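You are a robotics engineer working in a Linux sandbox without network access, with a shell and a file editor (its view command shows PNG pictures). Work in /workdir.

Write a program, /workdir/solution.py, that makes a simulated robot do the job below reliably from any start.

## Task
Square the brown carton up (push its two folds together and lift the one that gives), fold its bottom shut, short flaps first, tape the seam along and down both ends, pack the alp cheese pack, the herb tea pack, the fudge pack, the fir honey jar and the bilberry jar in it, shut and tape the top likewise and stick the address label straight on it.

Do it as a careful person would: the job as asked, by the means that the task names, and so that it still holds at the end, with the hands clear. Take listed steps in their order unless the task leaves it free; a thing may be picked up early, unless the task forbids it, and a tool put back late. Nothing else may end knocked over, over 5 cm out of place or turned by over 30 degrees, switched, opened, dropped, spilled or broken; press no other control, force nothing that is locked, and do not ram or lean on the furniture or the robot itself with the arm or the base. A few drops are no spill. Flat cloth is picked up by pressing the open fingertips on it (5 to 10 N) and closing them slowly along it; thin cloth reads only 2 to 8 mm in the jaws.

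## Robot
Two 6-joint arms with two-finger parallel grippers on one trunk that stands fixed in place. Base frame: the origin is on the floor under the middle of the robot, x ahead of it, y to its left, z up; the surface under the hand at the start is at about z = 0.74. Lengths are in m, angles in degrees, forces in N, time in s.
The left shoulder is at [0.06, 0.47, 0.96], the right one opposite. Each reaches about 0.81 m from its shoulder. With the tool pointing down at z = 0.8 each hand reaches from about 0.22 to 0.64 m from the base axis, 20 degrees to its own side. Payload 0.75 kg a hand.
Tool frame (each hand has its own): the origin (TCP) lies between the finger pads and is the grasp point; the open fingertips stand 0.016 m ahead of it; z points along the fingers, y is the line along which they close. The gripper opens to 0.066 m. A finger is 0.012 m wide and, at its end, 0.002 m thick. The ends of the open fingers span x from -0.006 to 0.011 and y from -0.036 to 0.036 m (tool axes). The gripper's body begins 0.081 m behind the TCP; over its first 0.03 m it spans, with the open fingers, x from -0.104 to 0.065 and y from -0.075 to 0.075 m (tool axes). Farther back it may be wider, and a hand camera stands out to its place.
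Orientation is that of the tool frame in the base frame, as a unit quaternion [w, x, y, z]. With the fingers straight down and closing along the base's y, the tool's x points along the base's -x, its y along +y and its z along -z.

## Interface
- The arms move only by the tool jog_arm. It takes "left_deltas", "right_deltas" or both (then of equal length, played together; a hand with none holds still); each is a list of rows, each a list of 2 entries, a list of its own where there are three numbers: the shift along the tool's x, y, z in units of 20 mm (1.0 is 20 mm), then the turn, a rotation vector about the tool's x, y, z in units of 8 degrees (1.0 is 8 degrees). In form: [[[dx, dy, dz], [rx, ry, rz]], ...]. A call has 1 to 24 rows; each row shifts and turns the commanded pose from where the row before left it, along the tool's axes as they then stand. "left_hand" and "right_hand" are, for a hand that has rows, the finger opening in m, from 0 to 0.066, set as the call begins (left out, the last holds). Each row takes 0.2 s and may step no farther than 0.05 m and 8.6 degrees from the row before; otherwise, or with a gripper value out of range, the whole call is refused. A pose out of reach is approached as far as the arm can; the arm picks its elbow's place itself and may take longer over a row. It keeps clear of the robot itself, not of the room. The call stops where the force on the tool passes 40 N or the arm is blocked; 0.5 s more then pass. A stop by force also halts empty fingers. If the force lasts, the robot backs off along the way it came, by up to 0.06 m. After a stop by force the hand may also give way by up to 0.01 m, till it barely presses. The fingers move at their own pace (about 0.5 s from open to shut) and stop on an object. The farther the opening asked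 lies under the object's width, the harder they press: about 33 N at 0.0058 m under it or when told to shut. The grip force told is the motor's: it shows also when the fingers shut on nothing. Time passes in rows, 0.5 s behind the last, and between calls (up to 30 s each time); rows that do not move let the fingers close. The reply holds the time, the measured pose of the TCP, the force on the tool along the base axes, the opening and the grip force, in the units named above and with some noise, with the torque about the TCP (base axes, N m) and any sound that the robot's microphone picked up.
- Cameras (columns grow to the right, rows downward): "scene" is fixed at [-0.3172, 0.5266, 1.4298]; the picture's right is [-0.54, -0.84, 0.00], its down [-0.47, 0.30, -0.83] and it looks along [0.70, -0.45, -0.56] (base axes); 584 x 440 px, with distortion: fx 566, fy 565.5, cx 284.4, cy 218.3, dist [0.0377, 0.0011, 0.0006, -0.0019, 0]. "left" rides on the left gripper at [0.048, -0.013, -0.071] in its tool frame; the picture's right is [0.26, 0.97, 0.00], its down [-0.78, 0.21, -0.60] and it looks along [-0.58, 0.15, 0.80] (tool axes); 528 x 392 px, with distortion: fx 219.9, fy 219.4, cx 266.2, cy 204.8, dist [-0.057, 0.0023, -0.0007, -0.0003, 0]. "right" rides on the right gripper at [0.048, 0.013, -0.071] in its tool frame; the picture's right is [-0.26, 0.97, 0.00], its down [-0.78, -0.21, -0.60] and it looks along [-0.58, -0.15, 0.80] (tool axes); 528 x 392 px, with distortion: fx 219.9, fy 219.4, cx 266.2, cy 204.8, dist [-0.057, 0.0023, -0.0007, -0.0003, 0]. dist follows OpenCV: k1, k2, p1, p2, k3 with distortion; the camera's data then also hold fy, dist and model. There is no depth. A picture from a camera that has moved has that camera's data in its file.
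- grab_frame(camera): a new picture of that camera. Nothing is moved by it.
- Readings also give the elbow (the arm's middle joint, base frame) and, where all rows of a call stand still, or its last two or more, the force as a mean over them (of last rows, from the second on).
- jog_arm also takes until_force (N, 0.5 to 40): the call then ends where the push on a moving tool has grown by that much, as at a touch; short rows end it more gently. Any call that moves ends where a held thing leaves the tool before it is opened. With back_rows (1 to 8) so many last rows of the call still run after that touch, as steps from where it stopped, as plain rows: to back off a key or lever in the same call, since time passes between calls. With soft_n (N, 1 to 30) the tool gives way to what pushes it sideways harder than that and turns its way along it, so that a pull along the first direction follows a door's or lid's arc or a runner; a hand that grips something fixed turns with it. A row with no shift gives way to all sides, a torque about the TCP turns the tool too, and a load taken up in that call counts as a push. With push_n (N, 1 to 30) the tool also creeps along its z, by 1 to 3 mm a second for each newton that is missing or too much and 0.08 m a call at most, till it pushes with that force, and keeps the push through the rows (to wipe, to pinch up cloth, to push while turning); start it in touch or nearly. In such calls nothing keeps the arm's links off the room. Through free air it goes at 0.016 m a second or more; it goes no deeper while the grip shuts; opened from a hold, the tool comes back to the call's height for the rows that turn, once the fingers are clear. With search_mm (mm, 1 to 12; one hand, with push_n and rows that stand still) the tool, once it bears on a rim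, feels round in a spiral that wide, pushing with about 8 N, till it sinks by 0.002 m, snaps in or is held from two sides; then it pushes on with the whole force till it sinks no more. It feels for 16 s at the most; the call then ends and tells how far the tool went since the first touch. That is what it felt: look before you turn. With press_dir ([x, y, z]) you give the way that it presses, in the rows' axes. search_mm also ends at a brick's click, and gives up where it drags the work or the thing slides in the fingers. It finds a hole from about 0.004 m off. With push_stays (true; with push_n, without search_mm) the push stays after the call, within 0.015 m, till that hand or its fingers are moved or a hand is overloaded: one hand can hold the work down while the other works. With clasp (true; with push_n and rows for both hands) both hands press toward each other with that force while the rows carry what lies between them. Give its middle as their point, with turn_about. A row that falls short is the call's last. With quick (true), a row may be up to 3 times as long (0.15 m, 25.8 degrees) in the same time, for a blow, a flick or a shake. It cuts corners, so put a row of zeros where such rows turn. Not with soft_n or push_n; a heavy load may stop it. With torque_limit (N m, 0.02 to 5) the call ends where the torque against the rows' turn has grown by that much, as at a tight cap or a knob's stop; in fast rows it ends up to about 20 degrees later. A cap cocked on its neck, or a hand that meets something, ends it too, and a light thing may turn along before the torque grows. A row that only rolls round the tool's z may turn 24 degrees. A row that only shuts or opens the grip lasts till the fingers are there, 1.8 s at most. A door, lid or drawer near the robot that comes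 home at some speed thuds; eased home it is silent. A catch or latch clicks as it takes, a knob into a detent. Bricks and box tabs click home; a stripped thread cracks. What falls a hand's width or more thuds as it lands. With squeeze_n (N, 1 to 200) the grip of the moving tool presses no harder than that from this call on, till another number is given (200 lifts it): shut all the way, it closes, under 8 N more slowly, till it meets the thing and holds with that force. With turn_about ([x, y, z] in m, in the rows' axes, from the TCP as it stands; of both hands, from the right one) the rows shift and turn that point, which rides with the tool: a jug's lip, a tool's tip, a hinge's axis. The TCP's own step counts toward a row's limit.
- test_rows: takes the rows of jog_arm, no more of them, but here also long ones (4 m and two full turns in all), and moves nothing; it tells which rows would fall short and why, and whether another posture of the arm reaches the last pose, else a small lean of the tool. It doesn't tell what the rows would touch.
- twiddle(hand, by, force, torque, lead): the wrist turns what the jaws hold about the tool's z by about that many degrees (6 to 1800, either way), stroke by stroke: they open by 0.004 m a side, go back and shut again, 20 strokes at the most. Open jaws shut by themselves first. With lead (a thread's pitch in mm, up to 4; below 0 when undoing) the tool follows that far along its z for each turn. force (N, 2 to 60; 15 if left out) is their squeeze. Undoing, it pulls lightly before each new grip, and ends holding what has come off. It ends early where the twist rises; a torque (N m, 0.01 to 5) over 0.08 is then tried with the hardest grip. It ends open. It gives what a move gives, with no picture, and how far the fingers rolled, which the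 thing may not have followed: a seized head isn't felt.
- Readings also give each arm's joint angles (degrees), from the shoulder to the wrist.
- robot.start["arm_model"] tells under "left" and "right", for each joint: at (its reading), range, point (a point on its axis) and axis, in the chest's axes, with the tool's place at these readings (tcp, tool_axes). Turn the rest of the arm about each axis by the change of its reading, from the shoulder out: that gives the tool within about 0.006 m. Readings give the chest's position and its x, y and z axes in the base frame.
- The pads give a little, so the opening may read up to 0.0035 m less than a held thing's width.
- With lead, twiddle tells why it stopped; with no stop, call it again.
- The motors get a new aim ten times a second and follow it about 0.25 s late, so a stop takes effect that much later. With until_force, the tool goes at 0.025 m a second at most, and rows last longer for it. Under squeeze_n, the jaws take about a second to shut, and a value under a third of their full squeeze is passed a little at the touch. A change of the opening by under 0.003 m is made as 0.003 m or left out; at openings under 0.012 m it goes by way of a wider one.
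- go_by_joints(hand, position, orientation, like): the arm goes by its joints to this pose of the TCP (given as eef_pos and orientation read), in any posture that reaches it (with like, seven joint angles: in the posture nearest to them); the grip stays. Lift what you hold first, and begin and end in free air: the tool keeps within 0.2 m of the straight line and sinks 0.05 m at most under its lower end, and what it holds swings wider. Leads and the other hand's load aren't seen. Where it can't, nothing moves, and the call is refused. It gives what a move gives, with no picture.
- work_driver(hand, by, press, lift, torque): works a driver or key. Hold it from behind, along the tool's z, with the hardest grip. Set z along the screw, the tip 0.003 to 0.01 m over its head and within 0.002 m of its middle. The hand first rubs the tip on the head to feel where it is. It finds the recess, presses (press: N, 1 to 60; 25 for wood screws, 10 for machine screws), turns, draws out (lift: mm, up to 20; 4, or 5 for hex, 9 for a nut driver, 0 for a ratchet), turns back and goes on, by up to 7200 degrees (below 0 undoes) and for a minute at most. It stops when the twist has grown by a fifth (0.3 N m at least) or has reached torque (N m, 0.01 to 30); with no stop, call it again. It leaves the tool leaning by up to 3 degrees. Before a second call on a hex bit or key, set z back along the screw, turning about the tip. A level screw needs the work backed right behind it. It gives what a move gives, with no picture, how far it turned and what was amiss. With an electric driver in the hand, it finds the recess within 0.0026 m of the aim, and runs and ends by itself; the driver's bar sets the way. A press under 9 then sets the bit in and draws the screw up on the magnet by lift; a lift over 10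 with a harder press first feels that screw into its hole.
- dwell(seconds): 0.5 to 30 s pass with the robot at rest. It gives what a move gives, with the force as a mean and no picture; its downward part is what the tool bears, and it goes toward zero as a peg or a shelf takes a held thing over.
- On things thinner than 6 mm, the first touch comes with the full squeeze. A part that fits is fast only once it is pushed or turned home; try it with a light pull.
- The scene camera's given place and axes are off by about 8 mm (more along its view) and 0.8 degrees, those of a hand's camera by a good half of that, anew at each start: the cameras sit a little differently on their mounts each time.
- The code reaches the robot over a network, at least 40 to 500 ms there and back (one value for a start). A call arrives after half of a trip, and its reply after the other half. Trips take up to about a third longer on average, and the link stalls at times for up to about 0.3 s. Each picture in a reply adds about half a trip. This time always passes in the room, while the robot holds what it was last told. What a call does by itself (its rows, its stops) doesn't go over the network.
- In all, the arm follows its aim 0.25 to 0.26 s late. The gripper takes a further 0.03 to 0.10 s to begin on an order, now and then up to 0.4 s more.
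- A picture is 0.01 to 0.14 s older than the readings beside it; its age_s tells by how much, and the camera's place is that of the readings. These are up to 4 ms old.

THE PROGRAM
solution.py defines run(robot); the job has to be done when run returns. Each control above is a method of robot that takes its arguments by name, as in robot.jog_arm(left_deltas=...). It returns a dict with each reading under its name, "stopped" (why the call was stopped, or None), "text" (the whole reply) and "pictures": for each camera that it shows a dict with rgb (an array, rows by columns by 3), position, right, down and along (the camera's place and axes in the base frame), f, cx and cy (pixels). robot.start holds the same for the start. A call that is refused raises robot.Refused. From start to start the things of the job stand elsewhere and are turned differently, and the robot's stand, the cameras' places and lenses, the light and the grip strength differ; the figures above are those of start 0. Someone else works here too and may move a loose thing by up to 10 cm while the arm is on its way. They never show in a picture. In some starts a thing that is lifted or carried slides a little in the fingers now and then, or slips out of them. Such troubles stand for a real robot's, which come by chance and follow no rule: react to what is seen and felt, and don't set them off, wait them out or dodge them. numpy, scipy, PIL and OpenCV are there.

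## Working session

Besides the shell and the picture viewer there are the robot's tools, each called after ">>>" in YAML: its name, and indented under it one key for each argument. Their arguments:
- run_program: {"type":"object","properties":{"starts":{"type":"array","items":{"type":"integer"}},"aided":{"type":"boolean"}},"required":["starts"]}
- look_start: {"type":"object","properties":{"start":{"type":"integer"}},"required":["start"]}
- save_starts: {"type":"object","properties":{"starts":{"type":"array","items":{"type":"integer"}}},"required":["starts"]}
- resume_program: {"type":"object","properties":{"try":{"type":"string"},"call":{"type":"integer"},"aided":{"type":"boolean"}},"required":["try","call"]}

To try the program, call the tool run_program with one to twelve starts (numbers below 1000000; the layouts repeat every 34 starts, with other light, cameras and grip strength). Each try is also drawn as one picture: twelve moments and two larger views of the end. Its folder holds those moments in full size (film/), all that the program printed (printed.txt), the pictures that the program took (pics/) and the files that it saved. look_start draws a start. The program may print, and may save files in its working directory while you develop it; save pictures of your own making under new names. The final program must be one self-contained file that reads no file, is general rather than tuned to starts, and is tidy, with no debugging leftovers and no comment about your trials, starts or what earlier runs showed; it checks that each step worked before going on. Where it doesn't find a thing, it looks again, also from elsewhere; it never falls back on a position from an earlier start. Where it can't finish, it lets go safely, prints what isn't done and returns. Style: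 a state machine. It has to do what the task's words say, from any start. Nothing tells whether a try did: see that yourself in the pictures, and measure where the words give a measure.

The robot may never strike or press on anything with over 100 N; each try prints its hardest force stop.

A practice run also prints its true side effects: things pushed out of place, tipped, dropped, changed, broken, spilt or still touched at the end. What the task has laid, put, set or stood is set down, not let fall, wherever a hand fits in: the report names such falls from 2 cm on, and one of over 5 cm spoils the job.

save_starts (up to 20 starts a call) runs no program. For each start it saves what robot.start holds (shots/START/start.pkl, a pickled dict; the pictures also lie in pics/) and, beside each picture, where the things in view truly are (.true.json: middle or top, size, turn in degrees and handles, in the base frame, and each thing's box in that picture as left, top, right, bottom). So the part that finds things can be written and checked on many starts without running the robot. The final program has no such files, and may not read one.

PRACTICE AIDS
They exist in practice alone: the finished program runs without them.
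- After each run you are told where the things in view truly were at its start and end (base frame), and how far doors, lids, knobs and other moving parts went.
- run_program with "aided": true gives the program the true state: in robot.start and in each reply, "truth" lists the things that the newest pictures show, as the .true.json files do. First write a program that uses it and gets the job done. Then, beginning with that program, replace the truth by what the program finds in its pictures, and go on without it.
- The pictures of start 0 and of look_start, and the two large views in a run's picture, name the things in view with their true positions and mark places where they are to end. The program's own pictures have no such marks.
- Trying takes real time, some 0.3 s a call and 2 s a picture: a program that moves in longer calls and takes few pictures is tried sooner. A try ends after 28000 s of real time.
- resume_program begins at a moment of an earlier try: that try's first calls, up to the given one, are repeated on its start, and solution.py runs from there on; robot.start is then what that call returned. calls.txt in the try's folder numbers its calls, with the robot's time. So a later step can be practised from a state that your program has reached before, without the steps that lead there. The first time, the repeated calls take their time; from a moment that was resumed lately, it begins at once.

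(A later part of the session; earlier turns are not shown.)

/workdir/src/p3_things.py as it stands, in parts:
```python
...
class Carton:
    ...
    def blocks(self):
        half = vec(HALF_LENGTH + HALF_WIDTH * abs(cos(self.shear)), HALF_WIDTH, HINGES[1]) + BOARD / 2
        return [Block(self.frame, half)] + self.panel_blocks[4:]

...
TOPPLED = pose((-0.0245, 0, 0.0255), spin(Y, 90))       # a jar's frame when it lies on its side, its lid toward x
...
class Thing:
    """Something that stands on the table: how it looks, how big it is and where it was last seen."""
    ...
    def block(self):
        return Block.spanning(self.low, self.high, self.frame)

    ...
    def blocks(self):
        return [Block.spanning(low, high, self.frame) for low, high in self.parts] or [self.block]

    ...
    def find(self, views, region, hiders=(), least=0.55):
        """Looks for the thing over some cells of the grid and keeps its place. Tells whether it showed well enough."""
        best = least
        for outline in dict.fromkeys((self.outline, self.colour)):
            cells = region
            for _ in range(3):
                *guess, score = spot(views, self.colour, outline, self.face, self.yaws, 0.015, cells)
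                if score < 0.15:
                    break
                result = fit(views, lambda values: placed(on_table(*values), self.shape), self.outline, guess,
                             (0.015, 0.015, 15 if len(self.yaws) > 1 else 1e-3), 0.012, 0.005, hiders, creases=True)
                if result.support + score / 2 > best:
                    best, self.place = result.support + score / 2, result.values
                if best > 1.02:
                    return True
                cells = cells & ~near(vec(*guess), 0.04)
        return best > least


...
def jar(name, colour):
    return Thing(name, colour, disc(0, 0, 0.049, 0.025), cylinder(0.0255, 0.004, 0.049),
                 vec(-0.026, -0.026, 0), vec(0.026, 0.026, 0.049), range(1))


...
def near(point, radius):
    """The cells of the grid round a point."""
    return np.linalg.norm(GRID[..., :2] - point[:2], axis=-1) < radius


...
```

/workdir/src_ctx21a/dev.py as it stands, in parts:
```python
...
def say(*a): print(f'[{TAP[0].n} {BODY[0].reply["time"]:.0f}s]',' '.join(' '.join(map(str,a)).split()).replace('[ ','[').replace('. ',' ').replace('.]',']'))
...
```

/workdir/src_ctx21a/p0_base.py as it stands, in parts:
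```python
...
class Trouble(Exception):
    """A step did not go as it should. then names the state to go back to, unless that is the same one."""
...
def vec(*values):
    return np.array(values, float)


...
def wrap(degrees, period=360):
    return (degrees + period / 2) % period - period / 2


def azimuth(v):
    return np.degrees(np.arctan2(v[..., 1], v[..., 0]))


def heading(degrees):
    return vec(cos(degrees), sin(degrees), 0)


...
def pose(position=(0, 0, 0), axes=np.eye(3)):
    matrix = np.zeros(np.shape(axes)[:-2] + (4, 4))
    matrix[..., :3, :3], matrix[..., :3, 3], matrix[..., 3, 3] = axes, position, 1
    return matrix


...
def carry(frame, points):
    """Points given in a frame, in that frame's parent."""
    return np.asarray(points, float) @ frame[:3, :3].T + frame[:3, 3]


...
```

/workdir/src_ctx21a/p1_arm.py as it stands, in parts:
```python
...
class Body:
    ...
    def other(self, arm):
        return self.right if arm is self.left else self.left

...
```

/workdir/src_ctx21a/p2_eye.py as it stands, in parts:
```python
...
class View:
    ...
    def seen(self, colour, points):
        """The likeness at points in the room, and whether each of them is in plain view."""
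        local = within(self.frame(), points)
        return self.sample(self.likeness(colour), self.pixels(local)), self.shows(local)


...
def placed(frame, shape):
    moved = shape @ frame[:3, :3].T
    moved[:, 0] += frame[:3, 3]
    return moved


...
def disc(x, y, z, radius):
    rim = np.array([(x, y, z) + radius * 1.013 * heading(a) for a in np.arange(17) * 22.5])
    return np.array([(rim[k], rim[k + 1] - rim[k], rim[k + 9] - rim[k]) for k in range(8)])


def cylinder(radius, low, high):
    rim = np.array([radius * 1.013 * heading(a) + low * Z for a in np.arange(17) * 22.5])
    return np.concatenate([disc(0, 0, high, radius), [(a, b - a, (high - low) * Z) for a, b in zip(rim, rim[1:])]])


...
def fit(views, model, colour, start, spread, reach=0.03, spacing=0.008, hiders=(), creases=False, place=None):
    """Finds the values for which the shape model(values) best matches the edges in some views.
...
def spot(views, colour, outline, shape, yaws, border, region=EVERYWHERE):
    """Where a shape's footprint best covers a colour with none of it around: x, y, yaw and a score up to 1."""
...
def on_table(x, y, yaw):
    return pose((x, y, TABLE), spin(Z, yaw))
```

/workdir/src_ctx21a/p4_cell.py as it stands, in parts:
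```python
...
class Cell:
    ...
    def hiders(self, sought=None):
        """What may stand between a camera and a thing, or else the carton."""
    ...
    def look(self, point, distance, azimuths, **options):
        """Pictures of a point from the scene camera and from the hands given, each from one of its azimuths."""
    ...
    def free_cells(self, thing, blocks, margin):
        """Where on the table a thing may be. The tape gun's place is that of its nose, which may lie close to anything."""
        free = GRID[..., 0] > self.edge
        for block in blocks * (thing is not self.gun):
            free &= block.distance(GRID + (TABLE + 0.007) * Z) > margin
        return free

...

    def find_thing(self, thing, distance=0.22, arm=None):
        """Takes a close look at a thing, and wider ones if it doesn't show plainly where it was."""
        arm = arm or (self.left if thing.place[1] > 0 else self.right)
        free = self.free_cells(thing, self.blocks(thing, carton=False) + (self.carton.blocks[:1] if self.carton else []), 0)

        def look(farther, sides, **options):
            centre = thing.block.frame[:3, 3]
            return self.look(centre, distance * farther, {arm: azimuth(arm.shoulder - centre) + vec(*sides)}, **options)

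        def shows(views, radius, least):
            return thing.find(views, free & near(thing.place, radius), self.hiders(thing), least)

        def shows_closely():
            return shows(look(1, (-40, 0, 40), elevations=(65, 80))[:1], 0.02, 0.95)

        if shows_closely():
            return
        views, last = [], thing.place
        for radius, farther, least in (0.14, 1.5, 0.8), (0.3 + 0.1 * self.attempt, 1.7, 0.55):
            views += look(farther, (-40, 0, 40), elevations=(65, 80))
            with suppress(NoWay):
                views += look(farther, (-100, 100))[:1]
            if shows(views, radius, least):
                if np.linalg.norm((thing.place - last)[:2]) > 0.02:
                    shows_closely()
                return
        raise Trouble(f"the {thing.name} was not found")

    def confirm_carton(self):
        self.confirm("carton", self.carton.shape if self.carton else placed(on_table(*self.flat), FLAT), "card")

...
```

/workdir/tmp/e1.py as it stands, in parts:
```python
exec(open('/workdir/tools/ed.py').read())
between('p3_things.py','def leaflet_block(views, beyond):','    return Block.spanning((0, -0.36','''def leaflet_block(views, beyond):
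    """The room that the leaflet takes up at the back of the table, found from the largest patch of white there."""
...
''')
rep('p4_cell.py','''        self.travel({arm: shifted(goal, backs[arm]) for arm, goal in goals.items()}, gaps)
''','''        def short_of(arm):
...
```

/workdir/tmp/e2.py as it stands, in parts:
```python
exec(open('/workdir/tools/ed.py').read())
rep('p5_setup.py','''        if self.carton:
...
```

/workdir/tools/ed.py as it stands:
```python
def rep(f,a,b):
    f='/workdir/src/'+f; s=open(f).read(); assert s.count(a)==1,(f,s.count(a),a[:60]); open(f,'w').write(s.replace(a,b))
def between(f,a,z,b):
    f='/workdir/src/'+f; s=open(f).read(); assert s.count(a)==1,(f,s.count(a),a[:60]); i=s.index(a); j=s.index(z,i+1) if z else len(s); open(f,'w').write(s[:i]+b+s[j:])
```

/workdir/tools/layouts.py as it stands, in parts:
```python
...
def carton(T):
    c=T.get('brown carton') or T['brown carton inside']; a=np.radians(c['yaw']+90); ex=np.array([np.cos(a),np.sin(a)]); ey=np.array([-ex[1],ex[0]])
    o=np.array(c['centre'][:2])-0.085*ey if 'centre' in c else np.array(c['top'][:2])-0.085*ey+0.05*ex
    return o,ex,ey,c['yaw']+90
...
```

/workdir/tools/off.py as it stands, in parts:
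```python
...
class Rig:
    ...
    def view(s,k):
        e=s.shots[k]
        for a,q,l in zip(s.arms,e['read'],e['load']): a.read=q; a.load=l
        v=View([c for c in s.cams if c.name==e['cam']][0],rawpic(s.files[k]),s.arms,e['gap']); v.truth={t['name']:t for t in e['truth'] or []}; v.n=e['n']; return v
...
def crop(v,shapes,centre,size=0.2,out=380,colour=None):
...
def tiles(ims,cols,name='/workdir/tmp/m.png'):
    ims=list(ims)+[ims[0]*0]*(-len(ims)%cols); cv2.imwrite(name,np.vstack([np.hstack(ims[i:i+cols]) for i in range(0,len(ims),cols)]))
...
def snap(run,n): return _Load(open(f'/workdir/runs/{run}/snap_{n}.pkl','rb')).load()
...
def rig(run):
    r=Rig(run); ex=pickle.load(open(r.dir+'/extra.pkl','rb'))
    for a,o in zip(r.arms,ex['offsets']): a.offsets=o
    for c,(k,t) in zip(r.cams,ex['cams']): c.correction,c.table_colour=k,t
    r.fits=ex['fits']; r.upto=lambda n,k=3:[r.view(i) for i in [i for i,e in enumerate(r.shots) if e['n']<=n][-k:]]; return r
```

>>> resume_program:
  try: "079_start37"
  call: 507
  aided: true

```text
start 37: the program ran to its end; ended at 921 s after 42 calls; force stops 0; side effects: none; picture: runs/092_start37/film.png
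truly, at the start (base frame, m): brown carton middle [0.468, -0.015, 0.742], turned -90.0 degrees; alp cheese pack middle [0.333, 0.167, 0.761], turned 174.0 degrees; brown carton inside top [0.418, -0.015, 0.828], turned -90.0 degrees; herb tea pack middle [0.388, 0.36, 0.762], turned 97.0 degrees; fudge pack middle [0.648, 0.151, 0.756], turned 177.0 degrees; fir honey jar middle [0.596, 0.253, 0.764], turned 78.0 degrees; bilberry jar middle [0.526, 0.28, 0.764], turned 0.0 degrees; address label middle [0.443, -0.55, 0.815], turned -90.0 degrees; brown carton front bottom flap middle [0.369, -0.015, 0.742], turned to 0.0 degrees (shut 90.0, open 0.0); brown carton left bottom flap middle [0.373, 0.02, 0.749], turned to 0.0 degrees (shut 90.0, open 0.0); brown carton back bottom flap middle [0.369, -0.185, 0.752], turned to 0.0 degrees (shut 90.0, open 0.0); brown carton right bottom flap middle [0.373, -0.22, 0.745], turned to -0.0 degrees (shut 90.0, open 0.0); brown carton left wall middle [0.468, 0.02, 0.749], turned to 2.0 degrees (shut 90.0, open 0.0); brown carton back wall middle [0.468, -0.185, 0.752], turned to 178.0 degrees (shut 90.0, open 0.0); brown carton right wall middle [0.468, -0.22, 0.745], turned to 2.0 degrees (shut 90.0, open 0.0); brown carton front top flap middle [0.567, -0.015, 0.742], turned to 0.0 degrees (shut 90.0, open 0.0)
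truly, at the end (base frame, m): brown carton middle [0.39, 0.051, 0.797], turned -26.0 degrees; alp cheese pack middle [0.421, -0.03, 0.768], turned -26.0 degrees; herb tea pack middle [0.301, 0.03, 0.77], turned 65.0 degrees; fudge pack middle [0.331, -0.054, 0.76], turned -115.0 degrees; fir honey jar middle [0.596, 0.253, 0.764], turned 78.0 degrees; bilberry jar middle [0.498, 0.268, 0.766], turned 177.0 degrees; address label middle [0.443, -0.55, 0.815], turned -90.0 degrees; brown carton back top flap middle [0.306, -0.133, 0.885], turned to -41.8 degrees (shut 90.0, open 0.0); red tape gun middle [0.498, -0.409, 0.769], turned -10.0 degrees; label feeder middle [0.469, -0.55, 0.777], turned -90.0 degrees; brown carton front top flap middle [0.403, 0.078, 0.884], turned to -43.8 degrees (shut 90.0, open 0.0); brown carton right top flap middle [0.492, -0.094, 0.879], turned to -45.4 degrees (shut 90.0, open 0.0); brown carton back wall middle [0.318, -0.107, 0.797], turned to 91.7 degrees (shut 90.0, open 0.0); brown carton right wall middle [0.464, -0.082, 0.797], turned to 88.3 degrees (shut 90.0, open 0.0)
truly, parts that move: brown carton front bottom flap turns from 90 (shut) to 0 (open) degrees: 0 at the start, 0 to 90.3 on the way, 90.1 at the end; brown carton left bottom flap turns from 90 (shut) to 0 (open) degrees: 0 at the start, 0 to 148.4 on the way, 89.8 at the end; brown carton back bottom flap turns from 90 (shut) to 0 (open) degrees: 0 at the start, -2.6 to 90.3 on the way, 90.1 at the end; brown carton right bottom flap turns from 90 (shut) to 0 (open) degrees: -0 at the start, -0 to 147.4 on the way, 89.8 at the end; brown carton left wall turns from 90 (shut) to 0 (open) degrees: 2 at the start, 2 to 135 on the way, 88.3 at the end; brown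 carton back wall turns from 90 (shut) to 0 (open) degrees: 178 at the start, 45 to 178 on the way, 91.7 at the end; brown carton right wall turns from 90 (shut) to 0 (open) degrees: 2 at the start, 2 to 135 on the way, 88.3 at the end; brown carton front top flap turns from 90 (shut) to 0 (open) degrees: 0 at the start, -82 to 1.5 on the way, -43.8 at the end
```

```bash
cd /workdir; for r in $(ls -d runs/08[7-9]_* runs/09*_*); do echo == $r; grep -E "lay|LOOKS|\] T |gap|EXC|mark" $r/printed.txt | cut -c1-260; done
```

```text
== runs/087_start102
[488 858s] LOOKS fir honey jar False [0.52 0.211 -0 ] {'name': 'fir honey jar', 'centre': [0.523, 0.209, 0.764], 'size': [0.052, 0.052, 0.049], 'yaw': 104.0, 'tilt': 0, 'foot_top_z': [0.74, 0.789], 'n': 488}
[488 858s] mark
[496 875s] gap 0.0488
[497 878s] lay fir honey jar [0.465 0.48 330 ]
[514 912s] LOOKS fir honey jar True [0.465 0.48 330 ] {'name': 'fir honey jar', 'centre': [0.483, 0.486, 0.766], 'size': [0.052, 0.052, 0.049], 'yaw': 61.0, 'tilt': 91, 'foot_top_z': [0.734, 0.797], 'n': 514}
[514 912s] mark
[523 924s] LOOKS bilberry jar False [0.296 0.336 -0 ] {'name': 'bilberry jar', 'centre': [0.3, 0.335, 0.764], 'size': [0.052, 0.052, 0.049], 'yaw': -164.0, 'tilt': 0, 'foot_top_z': [0.74, 0.789], 'n': 523}
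[523 924s] mark
[530 941s] gap 0.0488
[531 944s] lay bilberry jar [0.34 0.23 180 ]
[546 968s] LOOKS bilberry jar True [0.34 0.23 180 ] {'name': 'bilberry jar', 'centre': [0.342, 0.226, 0.766], 'size': [0.052, 0.052, 0.049], 'yaw': 89.0, 'tilt': 91, 'foot_top_z': [0.731, 0.801], 'n': 546}
[546 968s] mark
== runs/088_start108
[576 1060s] LOOKS fir honey jar False [0.372 0.402 -0 ] {'name': 'fir honey jar', 'centre': [0.365, 0.404, 0.764], 'size': [0.052, 0.052, 0.049], 'yaw': 97.0, 'tilt': 0, 'foot_top_z': [0.74, 0.789], 'n': 576}
[576 1060s] mark
[583 1077s] gap 0.049
[584 1079s] lay fir honey jar [0.37 0.405 285 ]
[599 1110s] LOOKS fir honey jar True [0.37 0.405 285 ] {'name': 'fir honey jar', 'centre': [0.356, 0.403, 0.766], 'size': [0.052, 0.052, 0.049], 'yaw': 18.0, 'tilt': 91, 'foot_top_z': [0.73, 0.801], 'n': 599}
[599 1110s] mark
[608 1123s] LOOKS bilberry jar False [0.54 0.421 -0 ] {'name': 'bilberry jar', 'centre': [0.534, 0.424, 0.764], 'size': [0.052, 0.052, 0.049], 'yaw': -3.0, 'tilt': 0, 'foot_top_z': [0.74, 0.789], 'n': 608}
[608 1123s] mark
[615 1140s] gap 0.0489
[616 1143s] lay bilberry jar [0.545 0.43 105 ]
[630 1168s] LOOKS bilberry jar True [0.545 0.43 105 ] {'name': 'bilberry jar', 'centre': [0.538, 0.434, 0.766], 'size': [0.052, 0.052, 0.049], 'yaw': 15.0, 'tilt': 91, 'foot_top_z': [0.734, 0.797], 'n': 630}
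[630 1168s] mark
== runs/089_start107
[463 793s] LOOKS fir honey jar False [0.353 0.547 -0 ] {'name': 'fir honey jar', 'centre': [0.348, 0.546, 0.764], 'size': [0.052, 0.052, 0.049], 'yaw': -177.0, 'tilt': 0, 'foot_top_z': [0.74, 0.789], 'n': 463}
[463 793s] mark
[470 807s] gap 0.0486
[471 809s] lay fir honey jar [0.48 0.305 180 ]
[486 834s] LOOKS fir honey jar True [0.48 0.305 180 ] {'name': 'fir honey jar', 'centre': [0.473, 0.3, 0.766], 'size': [0.052, 0.052, 0.049], 'yaw': -90.0, 'tilt': 91, 'foot_top_z': [0.73, 0.801], 'n': 486}
[486 834s] mark
[495 848s] LOOKS bilberry jar False [0.223 0.499 -0 ] {'name': 'bilberry jar', 'centre': [0.218, 0.499, 0.764], 'size': [0.052, 0.052, 0.049], 'yaw': -15.0, 'tilt': 0, 'foot_top_z': [0.74, 0.789], 'n': 495}
[495 848s] mark
[502 864s] gap 0.0488
[503 866s] lay bilberry jar [0.28 0.255 15 ]
[517 892s] LOOKS bilberry jar True [0.28 0.255 15 ] {'name': 'bilberry jar', 'centre': [0.271, 0.258, 0.766], 'size': [0.052, 0.052, 0.049], 'yaw': -70.0, 'tilt': 91, 'foot_top_z': [0.735, 0.796], 'n': 517}
[517 892s] mark
== runs/090_start104
[478 763s] LOOKS fir honey jar False [0.379 0.511 -0 ] {'name': 'fir honey jar', 'centre': [0.378, 0.507, 0.764], 'size': [0.052, 0.052, 0.049], 'yaw': -87.0, 'tilt': 0, 'foot_top_z': [0.74, 0.789], 'n': 478}
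[478 763s] mark
[485 776s] gap 0.0486
[486 778s] lay fir honey jar [0.395 0.48 240 ]
[500 802s] LOOKS fir honey jar True [0.395 0.48 240 ] {'name': 'fir honey jar', 'centre': [0.394, 0.476, 0.766], 'size': [0.052, 0.052, 0.049], 'yaw': -33.0, 'tilt': 91, 'foot_top_z': [0.73, 0.801], 'n': 500}
[500 802s] mark
[506 808s] T the left arm has no way to get there
== runs/091_start35
[457 803s] LOOKS fir honey jar False [0.383 0.493 0 ] {'name': 'fir honey jar', 'centre': [0.382, 0.494, 0.764], 'size': [0.052, 0.052, 0.049], 'yaw': -117.0, 'tilt': 0, 'foot_top_z': [0.74, 0.789], 'n': 457}
[457 803s] mark
[464 818s] gap 0.0488
[465 821s] lay fir honey jar [0.465 0.48 150 ]
[479 847s] LOOKS fir honey jar True [0.465 0.48 150 ] {'name': 'fir honey jar', 'centre': [0.463, 0.478, 0.766], 'size': [0.052, 0.052, 0.049], 'yaw': -121.0, 'tilt': 91, 'foot_top_z': [0.731, 0.8], 'n': 479}
[479 847s] mark
[488 861s] LOOKS bilberry jar False [0.27 0.434 0 ] {'name': 'bilberry jar', 'centre': [0.268, 0.436, 0.764], 'size': [0.052, 0.052, 0.049], 'yaw': 41.0, 'tilt': 0, 'foot_top_z': [0.74, 0.789], 'n': 488}
[488 861s] mark
[495 877s] gap 0.0488
[496 880s] lay bilberry jar [0.34 0.405 60 ]
[510 906s] LOOKS bilberry jar True [0.34 0.405 60 ] {'name': 'bilberry jar', 'centre': [0.344, 0.404, 0.766], 'size': [0.052, 0.052, 0.049], 'yaw': 148.0, 'tilt': 91, 'foot_top_z': [0.732, 0.8], 'n': 510}
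[510 906s] mark
== runs/092_start37
[513 861s] T the left arm has no way to get there
[526 877s] LOOKS bilberry jar False [0.527 0.28 0 ] {'name': 'bilberry jar', 'centre': [0.526, 0.28, 0.764], 'size': [0.052, 0.052, 0.049], 'yaw': 0.0, 'tilt': 0, 'foot_top_z': [0.74, 0.789], 'n': 526}
[526 877s] mark
[533 892s] gap 0.0469
[534 894s] lay bilberry jar [0.495 0.28 75 ]
[549 920s] LOOKS bilberry jar True [0.495 0.28 75 ] {'name': 'bilberry jar', 'centre': [0.498, 0.268, 0.766], 'size': [0.052, 0.052, 0.049], 'yaw': 177.0, 'tilt': 91, 'foot_top_z': [0.737, 0.794], 'n': 549}
[549 920s] mark
```

```bash
cd /workdir && cat > tmp/j1.py <<'E'
exec(open('/workdir/tools/off.py').read())
import re
CASES=[]
for run in '087_start102 088_start108 089_start107 090_start104 091_start35 092_start37'.split():
    r=rig(run)
    for m in re.finditer(r'\[(\d+) \d+s\] LOOKS (\w+ \w+(?: jar)?) (True|False)',open(r.dir+'/printed.txt').read()):
        n=int(m[1]); job=snap(run,n); th=[g for g in job.goods if g.name==m[2]][0]
        V=r.upto(n,6); t=[v.truth[th.name] for v in V if th.name in v.truth][-1]
        CASES.append((run,job,th,V,m[3]=='True',t))
if __name__=='__main__':
    ims=[]
    for run,job,th,V,top,t in CASES:
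        if top: ims+=[crop(V[0],[],vec(*t['centre']),0.05,200),crop(V[4],[],vec(*t['centre']),0.05,200)]
    tiles(ims,6)
E
python3 tmp/j1.py
```

```text
(no output)
```

View /workdir/tmp/m.png

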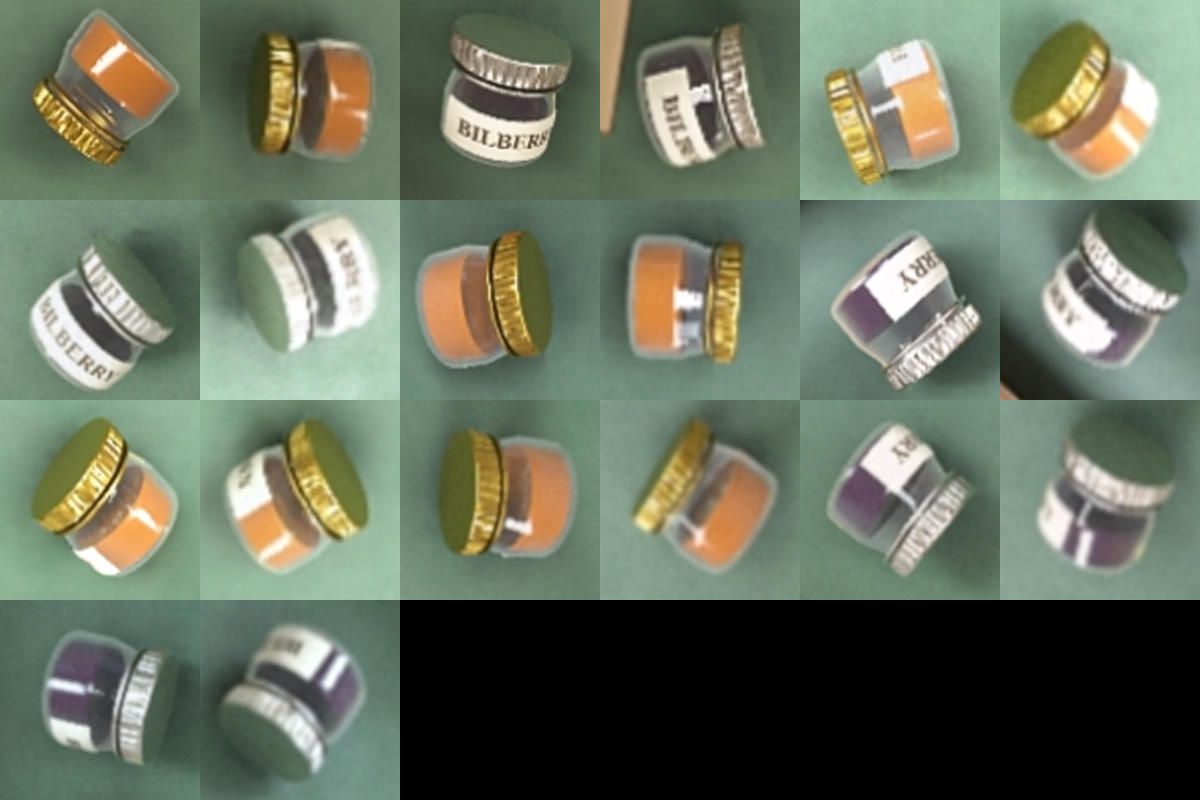

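```bash
cd /workdir && cat > tmp/j2.py <<'E'
__name__='x'
exec(open('/workdir/tmp/j1.py').read())
def band(z): return [(*(0.025*heading(a))[:2],z) for a in range(135,226,9)]
def on_side(self,views,region,hiders):
    *guess,_,score=spot(views,'anything','anything',disc(0,0,0.035,0.027),[0],0.015,region)
    shape=np.concatenate([cylinder(0.0255,0.04,0.049),cylinder(0.0245,0.003,0.03),disc(0,0,0.003,0.0245)])
    out=[]
    for yaw in range(0,360,30):
        r=fit(views,lambda v:placed(on_table(*v)@TOPPLED,shape),'anything',(*guess,yaw),(0.015,0.015,15),0.012,0.005,hiders,creases=True)
        F=on_table(*r.values)@TOPPLED
        def tint(z):
            like,clear=np.concatenate([v.seen(self.colour,carry(F,band(z))) for v in views],1)
            return like@clear/(clear.sum()+3)
        out.append((r.support+(tint(0.0445)-tint(0.034))/2,r.support,tint(0.0445),tint(0.034),r.values))
    out.sort(key=lambda e:-e[0]); return score,out
def standing(self,views,region,hiders):
    best=0
    for outline in dict.fromkeys((self.outline,self.colour)):
        *guess,score=spot(views,self.colour,outline,self.face,self.yaws,0.015,region)
        if score<0.15: continue
        r=fit(views,lambda values:placed(on_table(*values),self.shape),self.outline,guess,(0.015,0.015,1e-3),0.012,0.005,hiders,creases=True)
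        best=max(best,r.support+score/2)
    return best
for run,job,th,V,top,t in CASES:
    for name,views,rad in ('close',V[:1],0.03),('wide',V[2:5],0.14):
        free=job.free_cells(th,job.blocks(th,carton=False)+job.carton.blocks[:1],0)&near(vec(*t['centre']),rad)
        t0=time.time(); s,o=on_side(th,views,free,job.hiders(th)); b=o[0]; other=[e for e in o if abs(wrap(e[4][2]-b[4][2]))>25][0]
        print(run[-3:],th.name[:4],'LYING' if top else 'stand',name,f'standing {standing(th,views,free,job.hiders(th)):.2f} | spot {s:.2f} side {b[0]:.2f} (sup {b[1]:.2f} lid {b[2]:.2f} neck {b[3]:.2f}) next {other[0]:.2f}',*( [((b[4][:2]-t['centre'][:2])*1000).round(),f"yaw {wrap(b[4][2]-t['yaw']-90,180):.0f} {wrap(b[4][2]-th.place[2]):.0f}"] if top else []),f'{time.time()-t0:.1f}s')
E
python3 tmp/j2.py
```

```text
102 fir  stand close standing 1.31 | spot 0.88 side 0.47 (sup 0.47 lid 0.79 neck 0.79) next 0.38 0.5s
102 fir  stand wide standing 1.37 | spot 0.80 side 0.61 (sup 0.64 lid 0.85 neck 0.91) next 0.57 1.5s
102 fir  LYING close standing 0.84 | spot 0.79 side 1.18 (sup 0.82 lid 0.73 neck 0.00) next 0.80 [-8.  2.] yaw 0 1 0.6s
102 fir  LYING wide standing 0.87 | spot 0.80 side 1.23 (sup 0.84 lid 0.77 neck 0.00) next 0.78 [-7.  3.] yaw 0 1 1.4s
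102 bilb stand close standing 1.30 | spot 0.89 side 0.47 (sup 0.48 lid 0.77 neck 0.79) next 0.43 0.5s
102 bilb stand wide standing 1.29 | spot 0.74 side 0.57 (sup 0.60 lid 0.86 neck 0.92) next 0.55 1.5s
102 bilb LYING close standing 0.97 | spot 0.82 side 0.53 (sup 0.60 lid 0.47 neck 0.61) next 0.49 [5. 2.] yaw 90 89 0.5s
102 bilb LYING wide standing 0.91 | spot 0.74 side 0.86 (sup 0.56 lid 0.79 neck 0.19) next 0.56 [-1.  0.] yaw -2 -3 1.5s
108 fir  stand close standing 1.30 | spot 0.84 side 0.49 (sup 0.53 lid 0.72 neck 0.79) next 0.35 0.5s
108 fir  stand wide standing 1.34 | spot 0.76 side 0.64 (sup 0.68 lid 0.84 neck 0.91) next 0.53 1.5s
108 fir  LYING close standing 1.03 | spot 0.79 side 0.77 (sup 0.53 lid 0.49 neck 0.03) next 0.66 [ 6. -3.] yaw -14 -11 0.5s
108 fir  LYING wide standing 0.86 | spot 0.73 side 0.84 (sup 0.68 lid 0.56 neck 0.25) next 0.83 [ 6. -2.] yaw 3 6 1.5s
108 bilb stand close standing 1.31 | spot 0.78 side 0.56 (sup 0.56 lid 0.74 neck 0.74) next 0.51 0.5s
108 bilb stand wide standing 1.30 | spot 0.71 side 0.63 (sup 0.65 lid 0.77 neck 0.81) next 0.62 1.6s
108 bilb LYING close standing 0.93 | spot 0.82 side 0.80 (sup 0.57 lid 0.45 neck 0.00) next 0.44 [ 8. -9.] yaw -8 -8 0.6s
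108 bilb LYING wide standing 0.79 | spot 0.74 side 0.73 (sup 0.58 lid 0.50 neck 0.20) next 0.48 [ 7. -9.] yaw -8 -8 1.7s
107 fir  stand close standing 1.31 | spot 0.89 side 0.40 (sup 0.42 lid 0.75 neck 0.79) next 0.40 0.5s
107 fir  stand wide standing 1.33 | spot 0.81 side 0.62 (sup 0.67 lid 0.59 neck 0.69) next 0.59 1.6s
107 fir  LYING close standing 0.80 | spot 0.79 side 1.17 (sup 0.85 lid 0.79 neck 0.14) next 0.78 [7. 1.] yaw 0 0 0.6s
107 fir  LYING wide standing 0.60 | spot 0.76 side 1.26 (sup 0.93 lid 0.90 neck 0.23) next 0.91 [7. 1.] yaw 1 1 1.6s
107 bilb stand close standing 1.30 | spot 0.62 side 0.62 (sup 0.64 lid 0.73 neck 0.76) next 0.57 0.5s
107 bilb stand wide standing 1.29 | spot 0.57 side 0.61 (sup 0.64 lid 0.85 neck 0.92) next 0.60 1.5s
107 bilb LYING close standing 1.05 | spot 0.75 side 0.86 (sup 0.66 lid 0.76 neck 0.37) next 0.75 [7. 2.] yaw 88 -87 0.5s
107 bilb LYING wide standing 1.08 | spot 0.71 side 0.95 (sup 0.74 lid 0.87 neck 0.45) next 0.89 [ 8. -1.] yaw 1 6 1.4s
104 fir  stand close standing 1.31 | spot 0.88 side 0.46 (sup 0.50 lid 0.71 neck 0.79) next 0.39 0.5s
104 fir  stand wide standing 1.25 | spot 0.80 side 0.68 (sup 0.70 lid 0.56 neck 0.61) next 0.65 1.5s
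104 fir  LYING close standing 0.68 | spot 0.74 side 1.18 (sup 0.91 lid 0.55 neck 0.00) next 0.81 [2. 3.] yaw 2 -1 0.6s
104 fir  LYING wide standing 0.74 | spot 0.71 side 1.13 (sup 0.95 lid 0.50 neck 0.13) next 0.92 [2. 2.] yaw 1 -2 1.6s
t35 fir  stand close standing 1.32 | spot 0.92 side 0.40 (sup 0.41 lid 0.76 neck 0.79) next 0.40 0.5s
t35 fir  stand wide standing 1.31 | spot 0.78 side 0.66 (sup 0.70 lid 0.54 neck 0.61) next 0.61 1.5s
t35 fir  LYING close standing 0.67 | spot 0.72 side 1.21 (sup 0.87 lid 0.78 neck 0.09) next 0.89 [ 1. -0.] yaw -1 -2 0.6s
t35 fir  LYING wide standing 0.77 | spot 0.69 side 1.24 (sup 0.93 lid 0.64 neck 0.02) next 0.91 [2. 0.] yaw 0 -1 1.6s
t35 bilb stand close standing 1.30 | spot 0.89 side 0.48 (sup 0.49 lid 0.76 neck 0.78) next 0.42 0.5s
t35 bilb stand wide standing 1.35 | spot 0.73 side 0.66 (sup 0.68 lid 0.89 neck 0.92) next 0.65 1.6s
t35 bilb LYING close standing 1.07 | spot 0.78 side 1.06 (sup 0.79 lid 0.79 neck 0.25) next 0.81 [-0. -1.] yaw 4 2 0.6s
t35 bilb LYING wide standing 1.07 | spot 0.66 side 1.14 (sup 0.85 lid 0.92 neck 0.33) next 0.85 [-1. -0.] yaw 2 -0 1.7s
t37 bilb stand close standing 1.29 | spot 0.82 side 0.40 (sup 0.44 lid 0.71 neck 0.79) next 0.37 0.5s
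t37 bilb stand wide standing 1.32 | spot 0.80 side 0.52 (sup 0.56 lid 0.80 neck 0.88) next 0.51 1.3s
t37 bilb LYING close standing 0.75 | spot 0.82 side 0.73 (sup 0.44 lid 0.61 neck 0.03) next 0.36 [-1.  3.] yaw -1 11 0.5s
t37 bilb LYING wide standing 0.75 | spot 0.76 side 0.96 (sup 0.54 lid 0.87 neck 0.03) next 0.60 [2. 2.] yaw -6 6 1.4s
```

```bash
cd /workdir && python3 - <<'E'
exec(open('/workdir/tools/ed.py').read())
rep('p3_things.py','''                if best > 1.02:
                    return True
                cells = cells & ~near(vec(*guess), 0.04)
        return best > least
''','''                if best > max(least, 1.02):
                    return True
                cells = cells & ~near(vec(*guess), 0.04)
        return best > least

    def find_toppled(self, views, region, hiders):
        """Looks for a jar on its side. Its lid's rim has its colour, and the neck next to that has not."""
        def tint(frame, height):
            points = carry(frame, [0.025 * heading(angle) + height * Z for angle in range(135, 226, 9)])
            like, clear = np.concatenate([view.seen(self.colour, points) for view in views], 1)
            return like @ clear / (clear.sum() + 3)

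        best, centre = 0.8, spot(views, "anything", "anything", disc(0, 0, 0.035, 0.027), [0], 0.015, region)[:2]
        for yaw in range(0, 360, 30):
            result = fit(views, lambda values: placed(on_table(*values) @ TOPPLED, self.shape), "anything", (*centre, yaw),
                         (0.015, 0.015, 15), 0.012, 0.005, hiders, creases=True)
            frame = on_table(*result.values) @ TOPPLED
            score = result.support + tint(frame, 0.0445) - tint(frame, 0.034)
            if score > best:
                best, self.place, self.toppled = score, result.values, True
        say('toppled', self.toppled, round(best, 2), self.place)
        return self.toppled
''')
E
cat > tmp/j3.py <<'E'
__name__='x'
exec(open('/workdir/tmp/j1.py').read())
S={'plain':np.concatenate([cylinder(0.0255,0.004,0.049),disc(0,0,0.004,0.0255)]),'two':np.concatenate([cylinder(0.0255,0.04,0.049),cylinder(0.0245,0.003,0.03),disc(0,0,0.003,0.0245)])}
import io,contextlib
for run,job,th,V,top,t in CASES:
    row=f"{run[-3:]} {th.name[:4]} {'LYING' if top else 'stand'}"; yaw0=th.place[2]; p0=th.place.copy()
    for k,sh in S.items():
      for name,views,rad in ('wide',V[2:5],0.14),('all',V[:1]+V[2:5],0.03):
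        th.shape=sh; th.toppled=False; th.place=p0.copy()
        free=job.free_cells(th,job.blocks(th,carton=False)+job.carton.blocks[:1],0)&near(vec(*t['centre']),rad)
        o=io.StringIO()
        with contextlib.redirect_stdout(o): th.find_toppled(views,free,job.hiders(th))
        row+=f" | {k} {name} {o.getvalue().split()[2]}"+(f" yaw {wrap(th.place[2]-yaw0-wrap(t['yaw']+90-yaw0,180)):.0f}" if th.toppled else '')
      if top:
        r=fit(V[:2],lambda values:placed(pose((*values,0)),placed(th.frame,th.shape)),'anything',(0,0),(0.003,0.003),0.012,hiders=job.hiders(th)); row+=f' conf {r.support:.2f}'
      else:
        th.toppled=False; *guess,score=spot(V[:1],th.colour,'anything',th.face,th.yaws,0.015,free)
        r=fit(V[:1],lambda values:placed(on_table(*values),th.shape),'anything',guess,(0.015,0.015,1e-3),0.012,0.005,job.hiders(th),creases=True); row+=f' STAND {r.support:.2f} {((r.values[:2]-p0[:2])*1000).round()}'
    print(row)
E
python3 tmp/j3.py
```

```text
102 fir  stand | plain wide 0.8 | plain all 0.8 STAND 0.91 [-0.  2.] | two wide 0.8 | two all 0.8 STAND 0.92 [-0.  2.]
102 fir  LYING | plain wide 1.67 yaw -0 | plain all 1.72 yaw 0 conf 0.81 | two wide 1.62 yaw 0 | two all 1.63 yaw 0 conf 0.74
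102 bilb stand | plain wide 0.8 | plain all 0.8 STAND 0.92 [-0. -0.] | two wide 0.8 | two all 0.8 STAND 0.90 [-0.  0.]
102 bilb LYING | plain wide 1.26 yaw 0 | plain all 1.34 yaw 0 conf 0.63 | two wide 1.15 yaw -2 | two all 1.25 yaw -1 conf 0.57
108 fir  stand | plain wide 0.8 | plain all 0.8 STAND 0.90 [-0. -1.] | two wide 0.8 | two all 0.8 STAND 0.92 [-0. -1.]
108 fir  LYING | plain wide 1.27 yaw 1 | plain all 1.31 yaw 2 conf 0.82 | two wide 0.99 yaw 3 | two all 1.0 yaw 3 conf 0.47
108 bilb stand | plain wide 0.8 | plain all 0.8 STAND 0.93 [ 0. -1.] | two wide 0.8 | two all 0.8 STAND 0.94 [-1. -2.]
108 bilb LYING | plain wide 1.07 yaw -6 | plain all 1.07 yaw -6 conf 0.53 | two wide 0.88 yaw -8 | two all 0.95 yaw -7 conf 0.51
107 fir  stand | plain wide 0.8 | plain all 0.8 STAND 0.91 [0. 0.] | two wide 0.8 | two all 0.8 STAND 0.92 [ 0. -0.]
107 fir  LYING | plain wide 1.62 yaw 1 | plain all 1.71 yaw 1 conf 0.80 | two wide 1.59 yaw 1 | two all 1.65 yaw 1 conf 0.76
107 bilb stand | plain wide 0.8 | plain all 0.8 STAND 0.94 [-0. -1.] | two wide 0.8 | two all 0.8 STAND 0.84 [-1. -1.]
107 bilb LYING | plain wide 1.35 yaw -8 | plain all 1.31 yaw -8 conf 0.72 | two wide 1.16 yaw 1 | two all 1.09 yaw -91 conf 0.55
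104 fir  stand | plain wide 0.8 | plain all 0.8 STAND 0.92 [-0. -1.] | two wide 0.8 | two all 0.8 STAND 0.86 [-0. -1.]
104 fir  LYING | plain wide 1.34 yaw 2 | plain all 1.44 yaw 2 conf 0.91 | two wide 1.32 yaw 1 | two all 1.41 yaw 1 conf 0.92
t35 fir  stand | plain wide 0.8 | plain all 0.8 STAND 0.92 [-1. -0.] | two wide 0.8 | two all 0.8 STAND 0.91 [-1. -0.]
t35 fir  LYING | plain wide 1.61 yaw -1 | plain all 1.68 yaw -1 conf 0.92 | two wide 1.55 yaw 0 | two all 1.62 yaw 0 conf 0.89
t35 bilb stand | plain wide 0.8 | plain all 0.8 STAND 0.91 [-1.  1.] | two wide 0.8 | two all 0.8 STAND 0.87 [-1.  1.]
t35 bilb LYING | plain wide 1.42 yaw 3 | plain all 1.48 yaw 4 conf 0.94 | two wide 1.43 yaw 2 | two all 1.45 yaw 2 conf 0.82
t37 bilb stand | plain wide 0.8 | plain all 0.8 STAND 0.91 [1. 3.] | two wide 0.8 | two all 0.8 STAND 0.90 [0. 3.]
t37 bilb LYING | plain wide 1.42 yaw -6 | plain all 1.37 yaw -6 conf 0.46 | two wide 1.38 yaw -6 | two all 1.25 yaw -3 conf 0.50
```

```bash
cd /workdir && python3 - <<'E'
exec(open('/workdir/tools/ed.py').read())
rep('p3_things.py','if best > max(least, 1.02):','if best > 1.02:')
rep('p3_things.py','''        """Looks for a jar on its side. Its lid's rim has its colour, and the neck next to that has not."""''','''        """Tells whether a jar shows on its side, and keeps its place then. The lid's rim has its colour, the neck has not."""''')
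rep('p3_things.py','''        best, centre = 0.8, spot(views, "anything", "anything", disc(0, 0, 0.035, 0.027), [0], 0.015, region)[:2]
''','''        centre = spot(views, "anything", "anything", disc(0, 0, 0.035, 0.027), [0], 0.015, region)[:2]
        best, self.toppled = 0.88, False
''')
rep('p3_things.py','''    return Thing(name, colour, disc(0, 0, 0.049, 0.025), cylinder(0.0255, 0.004, 0.049),
''','''    return Thing(name, colour, disc(0, 0, 0.049, 0.025), np.concatenate([cylinder(0.0255, 0.004, 0.049), disc(0, 0, 0.004, 0.0255)]),
''')
between('p4_cell.py','    def find_thing(self','    def confirm_carton','''    def look_at(self, thing, arm, distance, twice=False):
        """Pictures of a thing from steeply above, and if wanted from one side as well."""
        centre = thing.block.frame[:3, 3]
        toward = azimuth(arm.shoulder - centre)
        views = self.look(centre, distance, {arm: toward + vec(-40, 0, 40)}, elevations=(65, 80))
        if twice:
            with suppress(NoWay):
                views += self.look(centre, distance, {arm: toward + vec(-100, 100)})[:1]
        return views

    def cells_round(self, thing, radius):
        """Where a thing may be, near the place at which it was last seen."""
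        blocks = self.blocks(thing, carton=False) + (self.carton.blocks[:1] if self.carton else [])
        return self.free_cells(thing, blocks, 0) & near(thing.place, radius)

    def find_thing(self, thing, arm, distance=0.22):
        """Takes a close look at a thing, and wider ones if it doesn't show plainly where it was."""
        def shows(views, radius, least):
            return thing.find(views, self.cells_round(thing, radius), self.hiders(thing), least)

        def shows_closely():
            return shows(self.look_at(thing, arm, distance)[:1], 0.02, 0.95)

        if shows_closely():
            return
        views, last = [], thing.place
        for radius, farther, least in (0.14, 1.5, 0.8), (0.3 + 0.1 * self.attempt, 1.7, 0.55):
            views += self.look_at(thing, arm, distance * farther, twice=True)
            if shows(views, radius, least):
                if np.linalg.norm((thing.place - last)[:2]) > 0.02:
                    shows_closely()
                return
        raise Trouble(f"the {thing.name} was not found")

    def lies_toppled(self, jar):
        """Looks whether a jar lies on its side."""
        views = self.look_at(jar, self.left, 0.33, twice=True)
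        return (jar.find_toppled(views, self.cells_round(jar, 0.14 + 0.04 * self.attempt), self.hiders(jar))
                and jar.find_toppled(views + self.look_at(jar, self.left, 0.22)[:1], self.cells_round(jar, 0.03), self.hiders(jar)))

''')
E
grep -n "find_thing" src/*.py exp/*.py tools/*.py | grep -v "^exp/[a-im-qs-w]"; sed -n '/def take(self/,/def hold_thing/p' src/p7_pack.py
```

```text
src/p4_cell.py:254:    def find_thing(self, thing, arm, distance=0.22):
src/p5_setup.py:217:        self.find_thing(self.gun, 0.26, self.right)
src/p5_setup.py:244:        self.find_thing(self.gun, 0.26, self.right)
src/p7_pack.py:274:                self.find_thing(thing, arm=self.left)
src/p7_pack.py:282:        self.find_thing(thing, arm=self.left)
src/p8_label.py:32:        self.find_thing(label, arm=right)
exp/r.py:4:    job.find_thing(thing,arm=left)
exp/x.py:4:    job.find_thing(thing,arm=left)
    def take(self, thing, slants, dislike):
        """Takes up a thing with the left hand, at the easiest of some slants."""
        body, left = self.body, self.left
        carton = replace(self.carton, upper=self.carton.upper - 15).blocks if self.carton else []
        grip = self.choose(left, lambda *grip: taking(thing, thing.place, gripping(thing, *grip)),
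                           [(turn, *slant) for turn in turns_of(thing) for slant in slants], self.blocks(thing, carton=False) + carton,
                           lambda _, *slant: dislike(*slant), gap=OPEN, touching=False)
        say(thing.name, grip)
        self.grasp = gripping(thing, *grip)
        above, goal = taking(thing, thing.place, self.grasp)
        self.approach({left: goal}, {left: OPEN}, {left: 0.06 * Z}, lambda: self.confirm_thing(thing), 0.012)
        body.grip(left, 0, squeeze_n=thing.squeeze)
        body.stay(left, rows=3)
        self.hold_thing(thing)
        self.check_grip()
        body.move({left: shifted(above, 0.02 * Z)}, step=0.012)

    def put_aside(self):
        """Sets the thing in the left hand down on the table, at the nearest free place from which it is easy to take."""
        body, left, thing = self.body, self.left, self.taken
        blocks = self.blocks()
        points = [vec(x, y, TABLE + 0.005) for x in np.arange(max(self.edge + 0.07, 0.28), 0.56, 0.025)
                  for y in np.arange(0.22, 0.53, 0.025)]
        clear = {tuple(point[:2]): room(point, blocks) for point in points}
        points = sorted(clear, key=lambda point: np.linalg.norm(point - left.tip[:2]) + 8 * max(0.11 - clear[point], 0))
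        places = [(*point, yaw) for point in points[:40] if clear[point] > 0.06 for yaw in range(0, 360, 30)]
        place = self.choose(left, lambda *place: taking(thing, place, self.grasp), places, blocks,
                            lambda *place: 4 * self.taking_cost(thing, place) + points.index(place[:2]) / 60,
                            gap=OPEN, touching=True)
        above, goal = taking(thing, place, self.grasp)
        say('aside', thing.name, np.round(place, 2), self.taking_cost(thing, place))
        self.approach({left: shifted(goal, 0.003 * Z)}, {}, {left: 0.06 * Z}, self.check_grip, 0.008)
        self.check_grip()
        body.grip(left, OPEN, squeeze_n=200)
        thing.place = vec(*place)
        self.loose.append(thing)
        self.hold_thing(None)
        body.move({left: above})

    def shift_thing(self, thing):
        self.take(thing, list(itertools.product(range(-42, 43, 6), (0, -8, 8, -16, 16))),
                  lambda tilt, lean: abs(tilt) / 60 + abs(lean) / 20)
        self.put_aside()

    def gather(self):
        """While the table is still flat, moves the goods that would be hard to take once the open carton stands there."""
        if self.taken:
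            self.put_aside()
        for thing in self.goods:
            if self.taking_cost(thing, thing.place) > 1.3 and self.attempt < 3:
                self.find_thing(thing, arm=self.left)
                self.shift_thing(thing)

    def pick(self):
        """Takes up the next of the goods at a tilt that also suits its slot. Failing that, it is moved to a better place."""
        thing = self.goods[self.packed]
        if self.taken:
            return
        self.find_thing(thing, arm=self.left)
        costs = {}
        for tilt in TILTS:
            with suppress(Trouble):
                costs[tilt, 0] = self.ways_in(thing, gripping(thing, 0, tilt))[0][0]
        try:
            self.take(thing, costs, lambda tilt, _: costs[tilt, 0] + abs(tilt) / 100)
        except NoWay:
            self.shift_thing(thing)
            raise

    def hold_thing(self, thing):
```

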